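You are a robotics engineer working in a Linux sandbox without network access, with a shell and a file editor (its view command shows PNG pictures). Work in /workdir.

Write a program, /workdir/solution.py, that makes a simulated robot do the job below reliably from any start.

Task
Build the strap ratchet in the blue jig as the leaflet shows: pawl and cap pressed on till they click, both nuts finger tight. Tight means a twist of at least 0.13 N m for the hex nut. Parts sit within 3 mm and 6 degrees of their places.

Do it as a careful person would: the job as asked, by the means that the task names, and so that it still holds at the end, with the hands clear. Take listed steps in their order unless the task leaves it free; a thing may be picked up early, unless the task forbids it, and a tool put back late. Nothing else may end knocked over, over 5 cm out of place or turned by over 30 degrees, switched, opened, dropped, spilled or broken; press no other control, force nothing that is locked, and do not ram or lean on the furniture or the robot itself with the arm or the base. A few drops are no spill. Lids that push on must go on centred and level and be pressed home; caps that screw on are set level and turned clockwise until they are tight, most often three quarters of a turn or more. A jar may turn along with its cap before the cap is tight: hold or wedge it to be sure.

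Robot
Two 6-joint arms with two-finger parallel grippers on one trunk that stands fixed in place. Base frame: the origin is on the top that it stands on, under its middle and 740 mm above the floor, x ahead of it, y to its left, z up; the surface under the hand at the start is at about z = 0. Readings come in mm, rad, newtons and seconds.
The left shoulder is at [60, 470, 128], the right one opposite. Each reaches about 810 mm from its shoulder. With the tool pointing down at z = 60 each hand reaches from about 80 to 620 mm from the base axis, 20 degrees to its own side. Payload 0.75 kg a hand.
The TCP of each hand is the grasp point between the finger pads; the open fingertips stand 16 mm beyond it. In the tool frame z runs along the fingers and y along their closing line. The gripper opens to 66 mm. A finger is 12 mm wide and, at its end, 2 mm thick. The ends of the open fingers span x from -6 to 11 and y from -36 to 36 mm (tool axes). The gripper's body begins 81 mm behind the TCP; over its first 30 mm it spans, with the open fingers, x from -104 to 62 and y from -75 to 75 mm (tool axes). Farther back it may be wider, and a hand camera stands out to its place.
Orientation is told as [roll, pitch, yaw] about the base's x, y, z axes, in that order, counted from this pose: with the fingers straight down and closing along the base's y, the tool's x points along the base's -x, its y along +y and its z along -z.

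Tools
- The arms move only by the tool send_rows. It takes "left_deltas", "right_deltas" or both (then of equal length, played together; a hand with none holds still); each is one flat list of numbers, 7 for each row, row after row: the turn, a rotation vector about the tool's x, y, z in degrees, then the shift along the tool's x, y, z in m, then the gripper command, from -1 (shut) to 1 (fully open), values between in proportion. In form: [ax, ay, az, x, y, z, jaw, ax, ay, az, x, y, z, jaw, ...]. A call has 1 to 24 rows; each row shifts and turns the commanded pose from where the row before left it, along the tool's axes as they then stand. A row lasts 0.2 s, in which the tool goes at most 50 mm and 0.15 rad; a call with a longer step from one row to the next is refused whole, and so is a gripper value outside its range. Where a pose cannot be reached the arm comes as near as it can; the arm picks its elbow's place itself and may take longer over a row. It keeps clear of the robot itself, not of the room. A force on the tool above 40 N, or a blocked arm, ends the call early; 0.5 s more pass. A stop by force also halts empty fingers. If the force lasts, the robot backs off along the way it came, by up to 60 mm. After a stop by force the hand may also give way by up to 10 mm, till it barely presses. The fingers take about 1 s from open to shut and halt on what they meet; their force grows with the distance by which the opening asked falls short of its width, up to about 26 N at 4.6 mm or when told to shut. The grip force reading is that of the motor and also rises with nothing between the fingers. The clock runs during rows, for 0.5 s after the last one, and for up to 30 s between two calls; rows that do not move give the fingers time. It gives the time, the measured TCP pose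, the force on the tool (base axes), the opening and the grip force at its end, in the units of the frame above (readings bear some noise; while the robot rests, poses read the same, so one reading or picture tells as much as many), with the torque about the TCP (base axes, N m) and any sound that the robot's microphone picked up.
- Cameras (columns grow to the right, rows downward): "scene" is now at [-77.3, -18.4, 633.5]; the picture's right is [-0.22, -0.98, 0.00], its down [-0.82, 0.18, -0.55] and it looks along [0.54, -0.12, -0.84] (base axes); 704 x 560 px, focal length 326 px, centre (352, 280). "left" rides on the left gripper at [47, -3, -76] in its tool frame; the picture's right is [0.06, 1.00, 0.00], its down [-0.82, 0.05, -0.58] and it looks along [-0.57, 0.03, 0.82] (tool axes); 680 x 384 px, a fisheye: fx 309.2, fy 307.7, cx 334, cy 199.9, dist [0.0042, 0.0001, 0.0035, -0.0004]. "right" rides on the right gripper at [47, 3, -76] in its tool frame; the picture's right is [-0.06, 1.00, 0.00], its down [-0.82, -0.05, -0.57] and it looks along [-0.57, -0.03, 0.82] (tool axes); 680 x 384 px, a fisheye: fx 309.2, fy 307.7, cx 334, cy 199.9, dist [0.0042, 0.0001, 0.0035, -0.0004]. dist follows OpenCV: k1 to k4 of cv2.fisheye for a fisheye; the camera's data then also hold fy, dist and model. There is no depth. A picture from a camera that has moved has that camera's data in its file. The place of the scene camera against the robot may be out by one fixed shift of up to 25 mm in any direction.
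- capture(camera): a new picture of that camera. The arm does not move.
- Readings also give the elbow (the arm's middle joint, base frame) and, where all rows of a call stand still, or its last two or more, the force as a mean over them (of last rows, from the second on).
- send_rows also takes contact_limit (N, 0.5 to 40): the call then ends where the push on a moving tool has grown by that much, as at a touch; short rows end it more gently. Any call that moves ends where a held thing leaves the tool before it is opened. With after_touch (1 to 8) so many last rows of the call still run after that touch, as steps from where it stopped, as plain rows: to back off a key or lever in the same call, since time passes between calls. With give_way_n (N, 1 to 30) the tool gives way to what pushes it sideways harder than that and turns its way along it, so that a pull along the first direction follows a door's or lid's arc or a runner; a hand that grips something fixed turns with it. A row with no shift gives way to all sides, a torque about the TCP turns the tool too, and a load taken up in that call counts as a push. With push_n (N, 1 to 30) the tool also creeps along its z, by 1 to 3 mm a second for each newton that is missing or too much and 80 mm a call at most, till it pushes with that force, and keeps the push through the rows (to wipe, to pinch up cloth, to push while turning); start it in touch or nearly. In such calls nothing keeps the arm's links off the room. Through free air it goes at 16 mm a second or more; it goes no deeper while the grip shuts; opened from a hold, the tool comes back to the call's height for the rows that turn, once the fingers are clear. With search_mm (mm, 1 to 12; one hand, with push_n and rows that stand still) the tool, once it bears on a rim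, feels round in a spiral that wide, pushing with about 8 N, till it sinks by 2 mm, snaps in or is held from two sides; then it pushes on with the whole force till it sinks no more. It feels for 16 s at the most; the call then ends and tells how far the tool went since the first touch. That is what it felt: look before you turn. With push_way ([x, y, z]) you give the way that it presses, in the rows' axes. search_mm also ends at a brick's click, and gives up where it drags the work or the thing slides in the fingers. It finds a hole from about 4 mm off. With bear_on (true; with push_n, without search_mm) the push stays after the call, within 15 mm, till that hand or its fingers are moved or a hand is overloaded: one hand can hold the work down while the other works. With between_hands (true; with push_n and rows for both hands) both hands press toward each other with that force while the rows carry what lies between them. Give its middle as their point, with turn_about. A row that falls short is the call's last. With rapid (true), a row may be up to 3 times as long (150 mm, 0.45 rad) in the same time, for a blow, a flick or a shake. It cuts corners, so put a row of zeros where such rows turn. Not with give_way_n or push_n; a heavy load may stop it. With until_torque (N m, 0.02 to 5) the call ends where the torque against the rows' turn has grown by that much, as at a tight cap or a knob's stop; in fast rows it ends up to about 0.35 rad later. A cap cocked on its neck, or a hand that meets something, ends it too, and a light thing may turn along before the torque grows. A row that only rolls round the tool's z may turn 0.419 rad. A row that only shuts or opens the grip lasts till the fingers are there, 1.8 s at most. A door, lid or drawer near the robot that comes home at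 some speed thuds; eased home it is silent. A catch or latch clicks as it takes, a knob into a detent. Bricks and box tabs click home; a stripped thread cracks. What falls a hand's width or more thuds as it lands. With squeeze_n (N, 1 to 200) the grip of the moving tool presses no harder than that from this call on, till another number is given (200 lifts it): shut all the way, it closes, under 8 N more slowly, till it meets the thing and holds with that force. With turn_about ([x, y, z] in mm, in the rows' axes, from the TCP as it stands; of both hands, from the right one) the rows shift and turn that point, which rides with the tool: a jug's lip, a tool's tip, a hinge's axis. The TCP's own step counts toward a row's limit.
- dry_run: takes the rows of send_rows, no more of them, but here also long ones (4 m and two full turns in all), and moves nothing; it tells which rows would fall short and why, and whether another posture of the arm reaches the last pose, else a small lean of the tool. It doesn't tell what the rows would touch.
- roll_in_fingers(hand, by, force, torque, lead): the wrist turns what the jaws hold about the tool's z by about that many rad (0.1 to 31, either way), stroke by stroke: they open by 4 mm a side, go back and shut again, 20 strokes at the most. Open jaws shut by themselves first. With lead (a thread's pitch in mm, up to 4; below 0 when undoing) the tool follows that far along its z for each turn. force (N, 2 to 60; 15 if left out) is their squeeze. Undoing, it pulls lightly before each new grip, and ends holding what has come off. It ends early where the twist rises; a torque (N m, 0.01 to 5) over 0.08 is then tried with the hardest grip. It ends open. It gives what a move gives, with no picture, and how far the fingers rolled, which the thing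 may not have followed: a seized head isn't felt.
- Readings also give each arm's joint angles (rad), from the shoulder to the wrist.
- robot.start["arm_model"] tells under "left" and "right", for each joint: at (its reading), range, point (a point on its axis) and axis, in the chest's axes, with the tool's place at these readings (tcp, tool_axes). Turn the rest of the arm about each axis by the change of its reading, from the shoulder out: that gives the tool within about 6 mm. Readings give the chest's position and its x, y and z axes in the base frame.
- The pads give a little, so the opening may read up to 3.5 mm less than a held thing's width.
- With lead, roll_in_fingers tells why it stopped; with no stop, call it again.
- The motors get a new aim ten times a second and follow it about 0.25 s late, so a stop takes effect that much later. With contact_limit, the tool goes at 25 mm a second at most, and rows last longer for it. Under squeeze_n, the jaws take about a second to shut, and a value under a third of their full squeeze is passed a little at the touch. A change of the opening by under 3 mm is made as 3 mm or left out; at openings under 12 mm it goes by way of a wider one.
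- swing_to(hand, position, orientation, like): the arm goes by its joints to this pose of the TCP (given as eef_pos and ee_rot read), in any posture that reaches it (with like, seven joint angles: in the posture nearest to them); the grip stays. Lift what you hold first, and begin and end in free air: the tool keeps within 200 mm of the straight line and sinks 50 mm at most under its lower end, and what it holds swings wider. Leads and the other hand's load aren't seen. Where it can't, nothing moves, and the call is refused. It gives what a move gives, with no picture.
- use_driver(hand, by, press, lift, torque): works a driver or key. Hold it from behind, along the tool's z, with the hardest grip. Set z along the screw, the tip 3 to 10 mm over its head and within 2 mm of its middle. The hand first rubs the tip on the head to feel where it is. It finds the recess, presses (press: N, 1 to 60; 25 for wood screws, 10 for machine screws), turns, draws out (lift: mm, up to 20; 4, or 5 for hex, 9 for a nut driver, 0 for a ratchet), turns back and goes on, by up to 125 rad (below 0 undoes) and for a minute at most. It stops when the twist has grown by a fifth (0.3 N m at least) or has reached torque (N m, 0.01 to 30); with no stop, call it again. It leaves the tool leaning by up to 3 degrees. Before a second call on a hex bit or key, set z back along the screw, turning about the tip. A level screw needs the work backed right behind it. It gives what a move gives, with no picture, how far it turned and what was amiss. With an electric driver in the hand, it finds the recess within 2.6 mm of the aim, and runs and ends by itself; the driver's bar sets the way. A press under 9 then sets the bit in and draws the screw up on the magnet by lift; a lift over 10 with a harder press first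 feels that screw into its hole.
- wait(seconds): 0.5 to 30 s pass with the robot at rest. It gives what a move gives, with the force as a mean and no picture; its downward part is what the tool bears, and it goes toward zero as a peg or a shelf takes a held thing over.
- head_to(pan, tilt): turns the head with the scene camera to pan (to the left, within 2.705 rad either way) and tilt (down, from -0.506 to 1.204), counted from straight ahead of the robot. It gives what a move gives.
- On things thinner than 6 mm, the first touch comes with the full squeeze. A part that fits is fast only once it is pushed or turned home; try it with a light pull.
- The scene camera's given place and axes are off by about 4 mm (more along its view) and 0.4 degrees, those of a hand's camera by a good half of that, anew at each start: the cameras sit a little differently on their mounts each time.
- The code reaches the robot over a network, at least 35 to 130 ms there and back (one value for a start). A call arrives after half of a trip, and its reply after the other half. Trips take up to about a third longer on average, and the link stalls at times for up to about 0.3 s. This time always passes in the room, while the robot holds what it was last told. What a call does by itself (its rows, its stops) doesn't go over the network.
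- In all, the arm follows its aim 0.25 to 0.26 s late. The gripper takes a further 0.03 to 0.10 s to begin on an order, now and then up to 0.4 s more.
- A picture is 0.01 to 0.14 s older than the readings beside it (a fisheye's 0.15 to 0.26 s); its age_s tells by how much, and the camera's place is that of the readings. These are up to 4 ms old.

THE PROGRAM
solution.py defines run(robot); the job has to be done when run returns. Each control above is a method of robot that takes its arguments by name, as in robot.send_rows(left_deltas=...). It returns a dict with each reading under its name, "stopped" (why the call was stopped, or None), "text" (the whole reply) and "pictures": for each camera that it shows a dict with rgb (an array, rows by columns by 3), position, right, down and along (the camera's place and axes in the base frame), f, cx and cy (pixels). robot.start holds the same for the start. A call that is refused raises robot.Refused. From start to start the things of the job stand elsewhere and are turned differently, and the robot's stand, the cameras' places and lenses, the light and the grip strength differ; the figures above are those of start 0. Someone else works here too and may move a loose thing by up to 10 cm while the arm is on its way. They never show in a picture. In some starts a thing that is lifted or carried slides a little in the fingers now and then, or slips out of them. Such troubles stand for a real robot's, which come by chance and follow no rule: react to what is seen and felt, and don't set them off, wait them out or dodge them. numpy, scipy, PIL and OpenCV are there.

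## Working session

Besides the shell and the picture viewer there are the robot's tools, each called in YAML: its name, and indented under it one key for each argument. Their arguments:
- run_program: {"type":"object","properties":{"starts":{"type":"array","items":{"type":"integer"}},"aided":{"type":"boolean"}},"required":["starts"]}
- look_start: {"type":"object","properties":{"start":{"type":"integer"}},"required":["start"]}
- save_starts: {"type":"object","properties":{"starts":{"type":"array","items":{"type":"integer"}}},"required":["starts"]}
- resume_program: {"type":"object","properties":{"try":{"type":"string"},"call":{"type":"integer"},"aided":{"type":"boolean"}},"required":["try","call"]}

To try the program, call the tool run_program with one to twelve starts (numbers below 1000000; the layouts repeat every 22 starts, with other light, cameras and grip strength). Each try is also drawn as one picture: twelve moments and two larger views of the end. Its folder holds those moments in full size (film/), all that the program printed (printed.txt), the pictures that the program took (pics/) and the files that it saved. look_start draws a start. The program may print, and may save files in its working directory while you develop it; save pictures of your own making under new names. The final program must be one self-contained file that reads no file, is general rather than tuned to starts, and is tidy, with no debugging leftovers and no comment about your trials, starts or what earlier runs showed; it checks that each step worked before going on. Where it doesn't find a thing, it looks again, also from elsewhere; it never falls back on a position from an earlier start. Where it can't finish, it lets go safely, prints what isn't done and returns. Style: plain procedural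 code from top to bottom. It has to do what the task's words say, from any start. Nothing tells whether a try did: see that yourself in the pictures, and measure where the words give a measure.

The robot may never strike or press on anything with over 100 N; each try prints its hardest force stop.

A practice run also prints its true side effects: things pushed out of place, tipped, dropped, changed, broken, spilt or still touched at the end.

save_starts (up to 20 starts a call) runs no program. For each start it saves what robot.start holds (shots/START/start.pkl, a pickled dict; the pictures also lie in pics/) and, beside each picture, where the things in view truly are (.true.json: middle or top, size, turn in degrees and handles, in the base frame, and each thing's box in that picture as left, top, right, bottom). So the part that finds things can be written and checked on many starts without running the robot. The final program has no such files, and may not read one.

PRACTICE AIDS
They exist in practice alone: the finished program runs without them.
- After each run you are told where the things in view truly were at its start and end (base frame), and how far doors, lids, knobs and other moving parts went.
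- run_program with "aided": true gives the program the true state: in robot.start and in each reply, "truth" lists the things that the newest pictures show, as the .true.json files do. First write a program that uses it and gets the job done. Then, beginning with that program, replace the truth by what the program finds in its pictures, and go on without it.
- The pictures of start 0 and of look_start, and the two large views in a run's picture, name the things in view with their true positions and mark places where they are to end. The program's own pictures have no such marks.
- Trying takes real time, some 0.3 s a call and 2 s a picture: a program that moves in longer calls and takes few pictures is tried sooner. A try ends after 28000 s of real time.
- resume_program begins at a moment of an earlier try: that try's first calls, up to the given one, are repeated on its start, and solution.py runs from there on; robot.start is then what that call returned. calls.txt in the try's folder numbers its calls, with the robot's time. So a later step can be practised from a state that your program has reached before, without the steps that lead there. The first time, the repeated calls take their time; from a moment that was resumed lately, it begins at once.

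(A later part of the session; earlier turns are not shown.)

View /tmp/m.png

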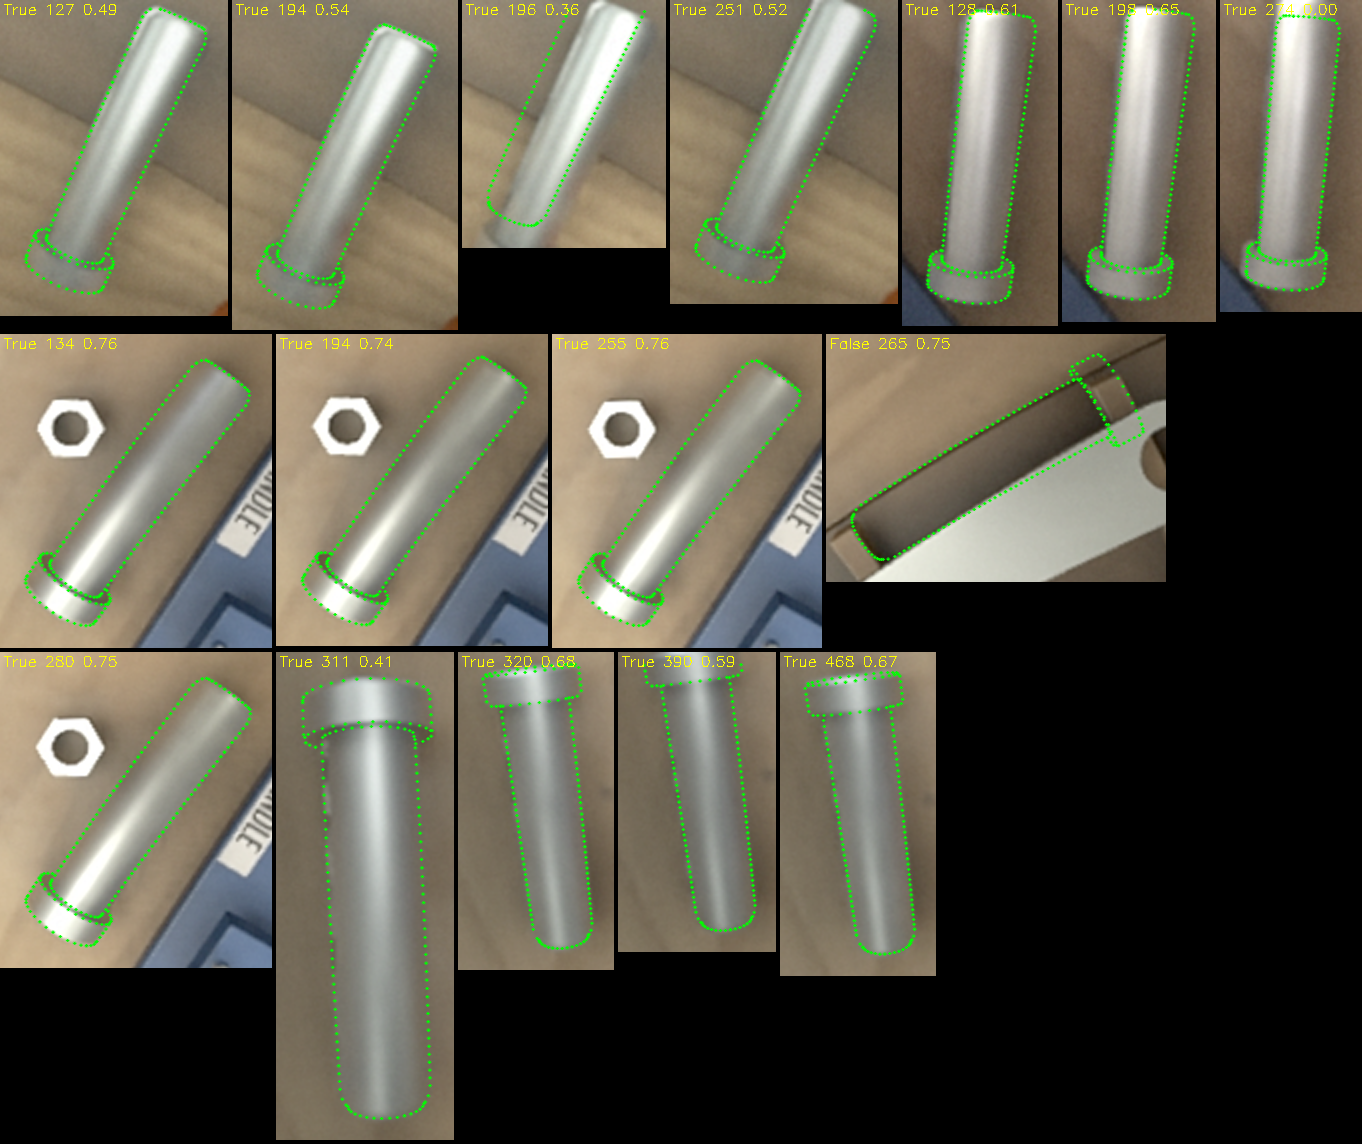

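```bash
cd /workdir && ls && wc -l src/*.py && cat mk.sh && cat dev/t_ly.py
```

```text
dev
last.sh
lg.sh
mk.sh
pics
runs
shots
solution.py
src
src_040
src_041
start0
trials
  335 src/a_geom.py
  128 src/b_parts.py
  283 src/c_arm.py
  194 src/d_look.py
  298 src/e_find.py
  171 src/f_plan.py
  205 src/g_hand.py
  351 src/h_steps.py
   23 src/i_run.py
   73 src/z_dev.py
 2061 total
#!/bin/bash
# usage: mk.sh trialfile  -> dev build
cd /workdir/src; cat [a-y]_*.py > /workdir/dev/core.py; cat [a-y]_*.py z_dev.py "$1" > /workdir/solution.py; python3 -c "import ast;ast.parse(open('/workdir/solution.py').read())"
"""lying spool: scores of true and false finds on the kept pictures of the drop runs"""
import sys; sys.path.insert(0,'/workdir/dev')
from kv import *
core.say=lambda *a:None; core.keep=lambda *a,**k:None; core.DEG=DEG
CASES=[('043_start2',120,270,(460,-192,20)),('043_start18',120,290,(263,-141,13)),('043_start21',120,282,(280,17,13)),('043_start21',306,480,(122,-77,13)),('043_start13',115,146,(114,55,13)),('043_start14',105,123,(87,42,13))]
def cases(tags):
    for run,a,b,true in CASES:
        d=pickle.load(open(rundir(run)+'/ck_held0.pkl','rb')); arms.update(d['arms']); cell.__dict__.update(d['cell'].__dict__)
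        yield run,np.array(true,float),[p for p in keeps(run) if a<=p['n']<=b and p['tag'] in tags]
def mid(T): return apply(T,(0,0,49))
if __name__=='__main__':
    ims=[]
    for run,true,P in cases(('hint','seen spool')):
        T,F=[],[]
        for p in P:
            finds=[judge(p,'spool',p['T'])]+fallen_finds(p,'spool',[mid(p['T'])])
            best=max(finds,key=lambda f:f[0]); ok=size((mid(p['T'])-true)[:2])<45
            (T if ok else F).append('%.2f'%best[0]+('(%.0f,%.0f)'%(size(mid(best[2])-true),57.3*np.arctan2(best[2][1,2],best[2][0,2])) if ok else ''))
            if ok and best[0]<0.85 or not ok and best[0]>0.72: ims.append(ov(p,[(LYING_SPOOL,best[2])],2,None,12,'%s %d %.2f'%(ok,p['n'],best[0])))
        print(run,'true',*T,'| false',*F,flush=True)
    viz.tile(ims[:16],1400)
```

```bash
cd /workdir && cat src/a_geom.py src/b_parts.py
```

```text
import time
from itertools import product
from types import SimpleNamespace

import cv2
import numpy as np
from scipy.optimize import least_squares
from scipy.spatial import ConvexHull
from scipy.spatial.transform import Rotation

# Lengths are in mm and angles in rad. A pose is a 4 x 4 matrix.

X, Y, Z = np.eye(3)
ANY_TURN = np.arange(24) * np.pi / 12
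HALF_TURNS = (0, np.pi)


# ---------------------------------------------------------------- poses

def pose(position=(0, 0, 0), turn=(0, 0, 0)):
    """The pose with this position and this rotation (vector or matrix)."""
    T = np.eye(4)
    turn = np.asarray(turn, float)
    T[:3, :3] = turn if turn.ndim == 2 else cv2.Rodrigues(turn)[0]
    T[:3, 3] = position
    return T


def inv(T):
    return pose(-T[:3, :3].T @ T[:3, 3], T[:3, :3].T)


def apply(T, points):
    return np.asarray(points, float) @ T[:3, :3].T + T[:3, 3]


def turn_of(T):
    return Rotation.from_matrix(T[:3, :3]).as_rotvec()


def six(T):
    """Shift and rotation vector of a pose."""
    return np.r_[T[:3, 3], turn_of(T)]


def yaw_of(T):
    return np.arctan2(T[1, 0] - T[0, 1], T[0, 0] + T[1, 1])


def wrap(angle, period=2 * np.pi):
    return (angle + period / 2) % period - period / 2


def size(v):
    return np.linalg.norm(v, axis=-1)


def unit(v):
    return v / (size(v)[..., None] + 1e-12)


def moved(T, shift):
    return pose(shift) @ T


def about(point, turn):
    """The motion that turns things round this point."""
    return pose(point, turn) @ pose(-point)


def flat(x, y, z, yaw):
    """A level pose."""
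    return pose((x, y, z), yaw * Z)


def levelled(T):
    return flat(*T[:3, 3], yaw_of(T))


def tilt_of(T):
    return np.arccos(np.clip(T[2, 2], -1, 1))


def spread(shift, turn):
    """A covariance from the standard deviations of a shift and of a turn."""
    return np.diag(np.r_[shift * np.ones(3), turn * np.ones(3)] ** 2)


def restate(covariance, T):
    """A covariance in the axes of a frame that stands at T, told in the axes in which T is given."""
    R = T[:3, :3]
    carry = np.block([[R, np.cross(T[:3, 3], R.T).T], [np.zeros((3, 3)), R]])
    return carry @ covariance @ carry.T


# ---------------------------------------------------------------- shapes

def circle(r, x=0.0, y=0.0, n=32):
    a = np.arange(n) * 2 * np.pi / n
    return np.c_[x + r * np.cos(a), y + r * np.sin(a)]


def box(x0, x1, y0, y1):
    return np.array([[x0, y0], [x1, y0], [x1, y1], [x0, y1]], float)


def link(r0, r1, length):
    """The outline round two circles on the x axis."""
    a = np.arccos((r0 - r1) / length)
    big, small = np.linspace(a, 2 * np.pi - a, 21), np.linspace(-a, a, 17)
    return np.r_[np.c_[r0 * np.cos(big), r0 * np.sin(big)],
                 np.c_[length + r1 * np.cos(small), r1 * np.sin(small)]]


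def segment(r, gap, side):
    """What is left of a disc on one side of a slot along x."""
    a = np.arcsin(gap / 2 / r)
    a = np.linspace(a, np.pi - a, 13)
    return side * np.c_[r * np.cos(a), r * np.sin(a)]


def level(outline, z):
    return np.c_[outline, np.full(len(outline), float(z))]


def hull(points, shrink=0.2):
    """The bounding planes of the convex hull, drawn in a little."""
    planes = np.unique(ConvexHull(points).equations.round(4), axis=0)
    planes[:, -1] += shrink
    return planes


def line(a, b, faces=(0, 0, 0, 0, 0, 0)):
    """Samples of an edge: point, step along it and, where it shows only as an outline, its two faces' normals."""
    n = max(1, int(size(b - a) / 2 + 0.37))
    points = a + (np.arange(n)[:, None] + 0.5) / n * (b - a)
    return np.c_[points, np.tile(np.r_[(b - a) / n, faces], (n, 1))]


def loop(points):
    return np.vstack([line(a, b) for a, b in zip(points, np.roll(points, -1, 0))])


def prism(outline, z0, z1, holes=(), top=None, ends=(0, 1)):
    """An upright solid. top: its upper outline, where that differs; ends: which of its rims show as edges."""
    rims = level(outline, z0), level(outline if top is None else top, z1)
    edges = [loop(rims[i]) for i in ends]
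    normals = unit(np.cross(np.roll(rims[0], -1, 0) - rims[0], rims[1] - rims[0]))
    for a, b, m, n in zip(*rims, normals, np.roll(normals, 1, 0)):
        edges.append(line(a, b, np.r_[m, n] * (m @ n > 0.85)))
    edges += [loop(level(hole, (z0, z1)[i])) for hole in holes for i in ends]
    corners = np.vstack(rims)
    holes = [np.insert(hull(hole, -0.2), 2, 0, axis=1) for hole in holes]
    return dict(corners=corners, planes=hull(corners), holes=holes, edges=np.vstack(edges))


def block(corners):
    """A convex solid that only hides what lies behind it."""
    corners = np.array(corners, float)
    return dict(corners=corners, planes=hull(corners), holes=[], edges=np.zeros((0, 12)))


def rod(r, z0, z1, x=0.0, y=0.0, chamfer=0.0):
    """The solids of a round pin with a chamfered tip."""
    if not chamfer:
        return [prism(circle(r, x, y), z0, z1)]
    return [prism(circle(r, x, y), z0, z1 - chamfer),
            prism(circle(r, x, y), z1 - chamfer, z1, top=circle(r - chamfer, x, y), ends=(1,))]


def shape(solids, marks=()):
    """A part: its solids, and its edges together with those of flat marks on it."""
    corners = np.vstack([solid["corners"] for solid in solids])
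    return dict(solids=solids, edges=np.vstack([solid["edges"] for solid in solids] + [loop(m) for m in marks]),
                corners=corners, middle=(corners.min(0) + corners.max(0)) / 2)


def joined(things):
    """One shape from several things, pairs of shape and pose."""
    solids, edges = [], []
    for part, T in things:
        solids += [dict(solid, corners=apply(T, solid["corners"]), planes=solid["planes"] @ inv(T),
                        holes=[hole @ inv(T) for hole in solid["holes"]]) for solid in part["solids"]]
        ways = part["edges"][:, 3:].reshape(-1, 3, 3) @ T[:3, :3].T
        edges.append(np.c_[apply(T, part["edges"][:, :3]), ways.reshape(-1, 9)])
    return dict(solids=solids, edges=np.vstack(edges), corners=np.vstack([solid["corners"] for solid in solids]))


def hidden(points, eye, things):
    """Which of the points the things, pairs of shape and pose, hide from the eye."""
    result = np.zeros(len(points), bool)
    for part, T in things:
        start = apply(inv(T), eye)
        rays = apply(inv(T), points) - start
        ways = unit(rays)
        for solid in part["solids"]:
            middle = (solid["corners"].min(0) + solid["corners"].max(0)) / 2
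            near = size(np.cross(ways, middle - start)) < size(solid["corners"] - middle).max()
            near = np.flatnonzero(near & ~result)
            if not len(near):
                continue
            planes = solid["planes"]
            rate = rays[near] @ planes[:, :3].T + 1e-12
            t = -(planes[:, :3] @ start + planes[:, 3]) / rate
            enter = np.where(rate < 0, t, 0).max(1).clip(0)
            leave = np.where(rate > 0, t, 1).min(1).clip(None, 1)
            hit = enter < leave
            for hole in solid["holes"]:
                a, b = (((start + k[:, None] * rays[near]) @ hole[:, :3].T + hole[:, 3]).max(1) < 0
                        for k in (enter, leave))
                hit &= ~(a & b)
            result[near[hit]] = True
    return result


# ---------------------------------------------------------------- pictures

# What has been worked out from the picture that was used last.
latest = {}


def camera_pose(picture):
    axes = np.array([picture["right"], picture["down"], picture["along"]], float).T
    return pose(picture["position"], Rotation.from_matrix(axes).as_matrix())


def pixels(picture, points):
    """Where points, given in the camera's axes, lie in the picture."""
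    if picture.get("model") == "fisheye":
        r = np.hypot(points[..., 0], points[..., 1]) + 1e-9
        a, k = np.arctan2(r, points[..., 2]), picture["dist"]
        scale = a * (1 + a * a * (k[0] + a * a * (k[1] + a * a * (k[2] + a * a * k[3])))) / r
    else:
        scale = 1 / np.maximum(points[..., 2], 1e-3)
    focal = [picture["f"], picture.get("fy", picture["f"])]
    return points[..., :2] * scale[..., None] * focal + [picture["cx"], picture["cy"]]


def sample(image, uv):
    """The image's values at these places; nothing outside it."""
    places = uv.reshape(-1, 2).astype(np.float32)
    count = len(places)
    places = np.r_[places, np.zeros((-count % 1024 or 1024, 2), np.float32)].reshape(-1, 1024, 2)
    values = cv2.remap(image, places, None, cv2.INTER_LINEAR)
    return values.reshape(-1, *image.shape[2:])[:count].reshape(uv.shape[:-1] + image.shape[2:])


def in_picture(picture, uv, margin=4):
    height, width = picture["rgb"].shape[:2]
    inside = (uv > margin).all(-1) & (uv[..., 0] < width - 1 - margin) & (uv[..., 1] < height - 1 - margin)
    if picture.get("model") == "fisheye":
        inside &= size(uv - [picture["cx"], picture["cy"]]) < 322
    return inside


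def tones_of(picture):
    """The picture's brightness and colour as three planes, scaled by its overall brightness."""
    if latest.get("rgb") is not picture["rgb"]:
        rgb = cv2.GaussianBlur(picture["rgb"].astype(np.float32), (0, 0), 0.5)
        red, green, blue = np.moveaxis(rgb / (np.median(rgb) + 10), -1, 0)
        tones = np.dstack([(red + green + blue) / 3, 1.2 * (red - green), 1.2 * (green - blue)])
        latest.clear()
        latest.update(rgb=picture["rgb"], tones=tones.astype(np.float32))
    return latest["tones"]


def visible_edges(picture, part, T, others):
    """Points and tangents, in the part's axes, of the edges that show when it stands at T before the camera."""
    edges = part["edges"]
    sight = apply(inv(T), np.zeros(3)) - edges[:, :3]
    edges = edges[(sight * edges[:, 6:9]).sum(1) * (sight * edges[:, 9:12]).sum(1) <= 0]
    points = apply(T, edges[:, :3])
    keep = in_picture(picture, pixels(picture, points)) & (points[:, 2] > 10)
    keep &= size(np.cross(unit(points), unit(edges[:, 3:6]) @ T[:3, :3].T)) > 0.25
    edges, points = edges[keep], points[keep]
    edges = edges[~hidden(points, np.zeros(3), [(part, T)] + list(others))]
    return edges[:, :3], edges[:, 3:6]


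def project_edges(picture, T, points, tangents):
    """The edge samples' places in the picture, their normals there and their weights by length."""
    uv = pixels(picture, apply(T, points))
    along = pixels(picture, apply(T, points + 0.1 * tangents)) - uv
    return uv, unit(along)[:, ::-1] * [1, -1], np.minimum(size(along) * 10 / 3.5, 1.2)


def edge_steps(picture, uv, normals, reach, keep=3):
    """Offsets along each normal, in pixels, and strengths of the strongest changes in the picture."""
    offsets = np.arange(-reach - 1, reach + 1.01, 0.5)
    across = uv[:, None] + offsets[:, None] * normals[:, None]
    along = (normals[:, ::-1] * [1, -1])[:, None]
    profile = sum(sample(tones_of(picture), across + k * along) for k in (-1.5, -0.5, 0.5, 1.5)) / 4
    change = size(profile[:, 3:] - profile[:, :-3])
    before, here, after = change[:, :-2], change[:, 1:-1], change[:, 2:]
    light = (profile[:, 4:-1, 0] + profile[:, 1:-4, 0]) / 2 + 0.3
    peaks = np.where((here > before) & (here >= after), here / light, 0)
    places = offsets[1:-4] + 0.75 + 0.25 * (after - before) / np.maximum(2 * here - before - after, 1e-6)
    best = np.argsort(-peaks, 1)[:, :keep]
    return np.take_along_axis(places, best, 1), np.take_along_axis(peaks, best, 1)


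def edge_weight(strength):
    return np.clip((strength - 0.03) / 0.12, 0, 1) * np.clip(strength / 0.4, 0.3, 1) ** 0.5


def edge_rates(picture, T, points, normals):
    """How far each sample moves along its normal for a small shift and turn of the part in its own axes."""
    base = pixels(picture, apply(T, points))
    rates = np.stack([((pixels(picture, apply(T, points + 0.1 * axis)) - base) * normals).sum(1) / 0.1
                      for axis in (X, Y, Z)], 1)
    return np.c_[rates, np.cross(points, rates)]


def refine(picture, part, T, others, expected, doubt, reaches=(5, 3, 2)):
    """Fits the part's edges to the picture, from T. expected, doubt: the pose known beforehand and its
    covariance in the part's axes. Returns the pose, its covariance and the share of edges that were found."""
    firm = np.linalg.inv(doubt)
    total, found = firm, 0.0
    for reach in reaches:
        points, tangents = visible_edges(picture, part, T, others)
        if len(points) < 8:
            return T, doubt, 0.0
        uv, normals, lengths = project_edges(picture, T, points, tangents)
        places, strengths = edge_steps(picture, uv, normals, reach)
        rates, weights = edge_rates(picture, T, points, normals), edge_weight(strengths)
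        off, step = six(inv(expected) @ T), np.zeros(6)
        for width in np.geomspace(0.6 * reach, max(0.2 * reach, 0.5), 6):
            miss = places - (rates @ step)[:, None]
            odds = weights * np.exp(-0.5 * (miss / width) ** 2)
            odds *= odds / (odds.sum(1, keepdims=True) + 0.05) * lengths[:, None] / width ** 2 * 0.4
            total = firm + rates.T @ (odds.sum(1)[:, None] * rates)
            step += np.linalg.solve(total, rates.T @ (odds * miss).sum(1) - firm @ (off + step))
        T = T @ pose(step[:3], step[3:])
        found = ((np.abs(miss) < 1.0) & (strengths > 0.06)).any(1) @ lengths / lengths.sum()
    return T, np.linalg.inv(total), found


# ---------------------------------------------------------------- the parts
# A part's origin is under its bore. The jig's origin is on the table under its socket, with x toward the handle end.

def jig_shape():
    solids = [prism(box(-135, 149.5, -39.7, 39.7), 0, 9.5),
              prism(circle(21), 9.5, 14.3, ends=(0,)),
              prism(circle(21), 14.3, 23.5, holes=[circle(15.35)], ends=(1,)),
              prism(box(-115.8, -84.9, -24.8, 24.8), 9.5, 32.2),
              prism(box(99.5, 129.9, -24.8, 24.8), 9.5, 24)]
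    for side in (1, -1):
        solids += rod(2.8, 32.2, 39.4, -100, side * 19.2, 2) + rod(2.8, 24, 31.2, 115, side * 19.2, 2)
        solids += [prism(circle(4.8, x, side * 31), 9.5, 11.7, ends=(1,)) for x in (-125, 140)]
    return shape(solids, [level(circle(15.35), 14.3), level(box(-77.2, -26.9, -38.1, -25.8), 10.5),
                          level(box(34.8, 84.9, -38.1, -25.8), 10.5)])


def spool_shape():
    solids = [prism(circle(15.05), 0, 9.8)]
    for side in (1, -1):
        half = segment(11.1, 5, side)
        solids += [prism(half, 9.8, 94.7, ends=(0,)), prism(half, 94.7, 98, top=segment(9.55, 8.3, side), ends=(1,))]
    return shape(solids)


def wheel_shape():
    a = np.arange(14)[:, None] * np.pi / 7 + [0, 0.022, 0.23]
    teeth = np.c_[np.cos(a.ravel()), np.sin(a.ravel())] * np.tile([24.95, 21.1, 23.45], 14)[:, None]
    return shape([prism(teeth, 0, 4, holes=[segment(11.4, 3.3, side) for side in (1, -1)])])


def stud(x, top):
    """A stud with its threaded, chamfered end."""
    return [prism(circle(5.9, x), 4, top - 17.5), prism(circle(5.8, x), top - 17.5, top - 1.6, ends=()),
            prism(circle(5.8, x), top - 1.6, top, top=circle(4.95, x), ends=(1,))]


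JIG = jig_shape()
HANDLE_OUTLINE, FRAME_OUTLINE = link(20.1, 15.1, 115), link(21.05, 15.05, 100)
SHAPES = {
    "spool": spool_shape(),
    "lower handle arm": shape([prism(HANDLE_OUTLINE, 0, 4, holes=[circle(11.45)]),
                               prism(box(26.1, 61.3, -9, 9), 4, 7.4)] + stud(115, 93)),
    "wheel": wheel_shape(),
    "lower frame plate": shape([prism(FRAME_OUTLINE, 0, 4, holes=[circle(11.45)]),
                                prism(box(22, 25.8, -16.9, 16.9), 4, 57.8)] + stud(100, 76)),
    "grip": shape([prism(circle(13.9), 0, 70, holes=[circle(6.2)])]),
    "sleeve": shape([prism(circle(9.45), 0, 54, holes=[circle(6.3)])]),
    "upper frame plate": shape([prism(FRAME_OUTLINE, 0, 4, holes=[circle(11.45), circle(6.45, 100)])]
                               + rod(3, 4, 14, 55, -4, 1.3)),
    "upper handle arm": shape([prism(HANDLE_OUTLINE, 0, 4, holes=[circle(11.45), circle(6.45, 115)])]),
    "cap": shape([prism(circle(15.35), 0, 11.1),
                  prism(circle(15.35), 11.1, 13, top=circle(6), ends=())]),
    "pawl": shape([prism(circle(8.9), 0, 12.9, holes=[circle(3.1)]),
                   prism(np.array([[0.7, -7.3], [30, -13.9], [28.2, -7.5], [5.2, 5.7]]), 0, 3.8)]),
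    "nut": shape([prism(circle(11, n=6), 0, 12, holes=[circle(6)])]),
}

# A spool that has fallen over rolls till its slot is at the side, where it does not show.
LYING_SPOOL = shape([prism(circle(15.05), 0, 9.8), prism(circle(10.9), 9.8, 94.7, ends=(0,)),
                     prism(circle(10.9), 94.7, 98, top=circle(9.3), ends=(1,))])

LEAFLET = shape([block([(x, y, z) for x in (-215, 215) for y, z in ((-108, 0), (29, 268), (97, 0))])])
BOARD = shape([prism(box(-105, 105, -125, 125), 0, 9)] + rod(15, 9, 21, -60) + rod(15, 9, 21, 40)
              + rod(4.5, 9, 27, -70, 80) + rod(4.5, 9, 27, 70, 80))
REST = shape([prism(box(-90, 90, -150, 150), 0, 8)] + [prism(box(x - 5, x + 5, -148, 148), 8, 21) for x in (-50, 51)])
POLE = shape(rod(50, 0, 22) + rod(28, 22, 700))
ARM_BASE = shape(rod(108, 0, 15) + rod(70, 15, 170))


# ---------------------------------------------------------------- the gripper, in the tool's axes

def finger_shape(side):
    blade = [(9.6, -0.5, 16.5), (-1.8, -0.5, 16.5), (9.6, 2.5, 16.5), (-1.8, 2.5, 16.5),
             (21, 3, -45), (21, 29, -45), (-19.5, 3, -45), (-19.5, 29, -45)]
    root = [(x, y, z) for x, z in ((-19.5, -45), (21, -36), (28, -44), (28, -55), (15, -81), (-35, -81))
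            for y in (4, 30)]
    return shape([block(np.array(corners) * [1, side, 1]) for corners in (blade, root)])


def fingertips_shape(opening):
    outline = np.array([(13.15, 9.75, -5), (9.08, 0, 15.8), (-1.27, 0, 15.8), (-8.5, 1.5, -10)]) + opening / 2 * Y
    edges = [line(a, b) for tip in (outline, outline * [1, -1, 1]) for a, b in zip(tip, tip[1:])]
    return dict(solids=[], edges=np.vstack(edges), corners=outline)


FINGERS = {side: finger_shape(side) for side in (1, -1)}
BODY = shape([block(list(product(x, y, z))) for x, y, z in (((-45, 62), (-75, 75), (-81, -120)),
                                                            ((-104, -45), (-35, 35), (-90, -140)),
                                                            ((34, 60), (-16, 16), (-66, -81)),
                                                            ((-40, 40), (-40, 40), (-120, -240)))])


def fingers(T, opening):
    """The two fingers, as pairs of shape and pose, of a tool at T."""
    return [(FINGERS[side], T @ pose(side * opening / 2 * Y)) for side in (1, -1)]


def skin(part, step):
    """Points all over a shape, about `step` apart."""
    points = []
    for solid in part["solids"]:
        for a, b, c in solid["corners"][ConvexHull(solid["corners"]).simplices]:
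            k = np.linspace(0, 1, int(2 * max(size(a - b), size(a - c)) / step) + 2)
            points += [a + u * (b - a) + v * (c - a) for u in k for v in k if u + v < 1.001]
    points = np.array(points)
    return points[np.unique((points / step * 1.4).round(), axis=0, return_index=True)[1]]


FINGER_SKIN, BODY_SKIN = skin(FINGERS[1], 6), skin(BODY, 16)


def gripper_points(opening):
    finger = FINGER_SKIN + opening / 2 * Y
    return np.vstack([finger, finger * [1, -1, 1], BODY_SKIN])


def clearance(points, things, enough=30.0):
    """How far the points stay from the things, pairs of shape and pose, up to `enough`."""
    for part, T in things:
        local = apply(inv(T), points)
        local = local[((local > part["corners"].min(0) - enough) & (local < part["corners"].max(0) + enough)).all(1)]
        for solid in part["solids"] if len(local) else ():
            near = ((local > solid["corners"].min(0) - enough) & (local < solid["corners"].max(0) + enough)).all(1)
            if near.any():
                enough = min(enough, (local[near] @ solid["planes"][:, :3].T + solid["planes"][:, 3]).max(1).min())
    return enough
```

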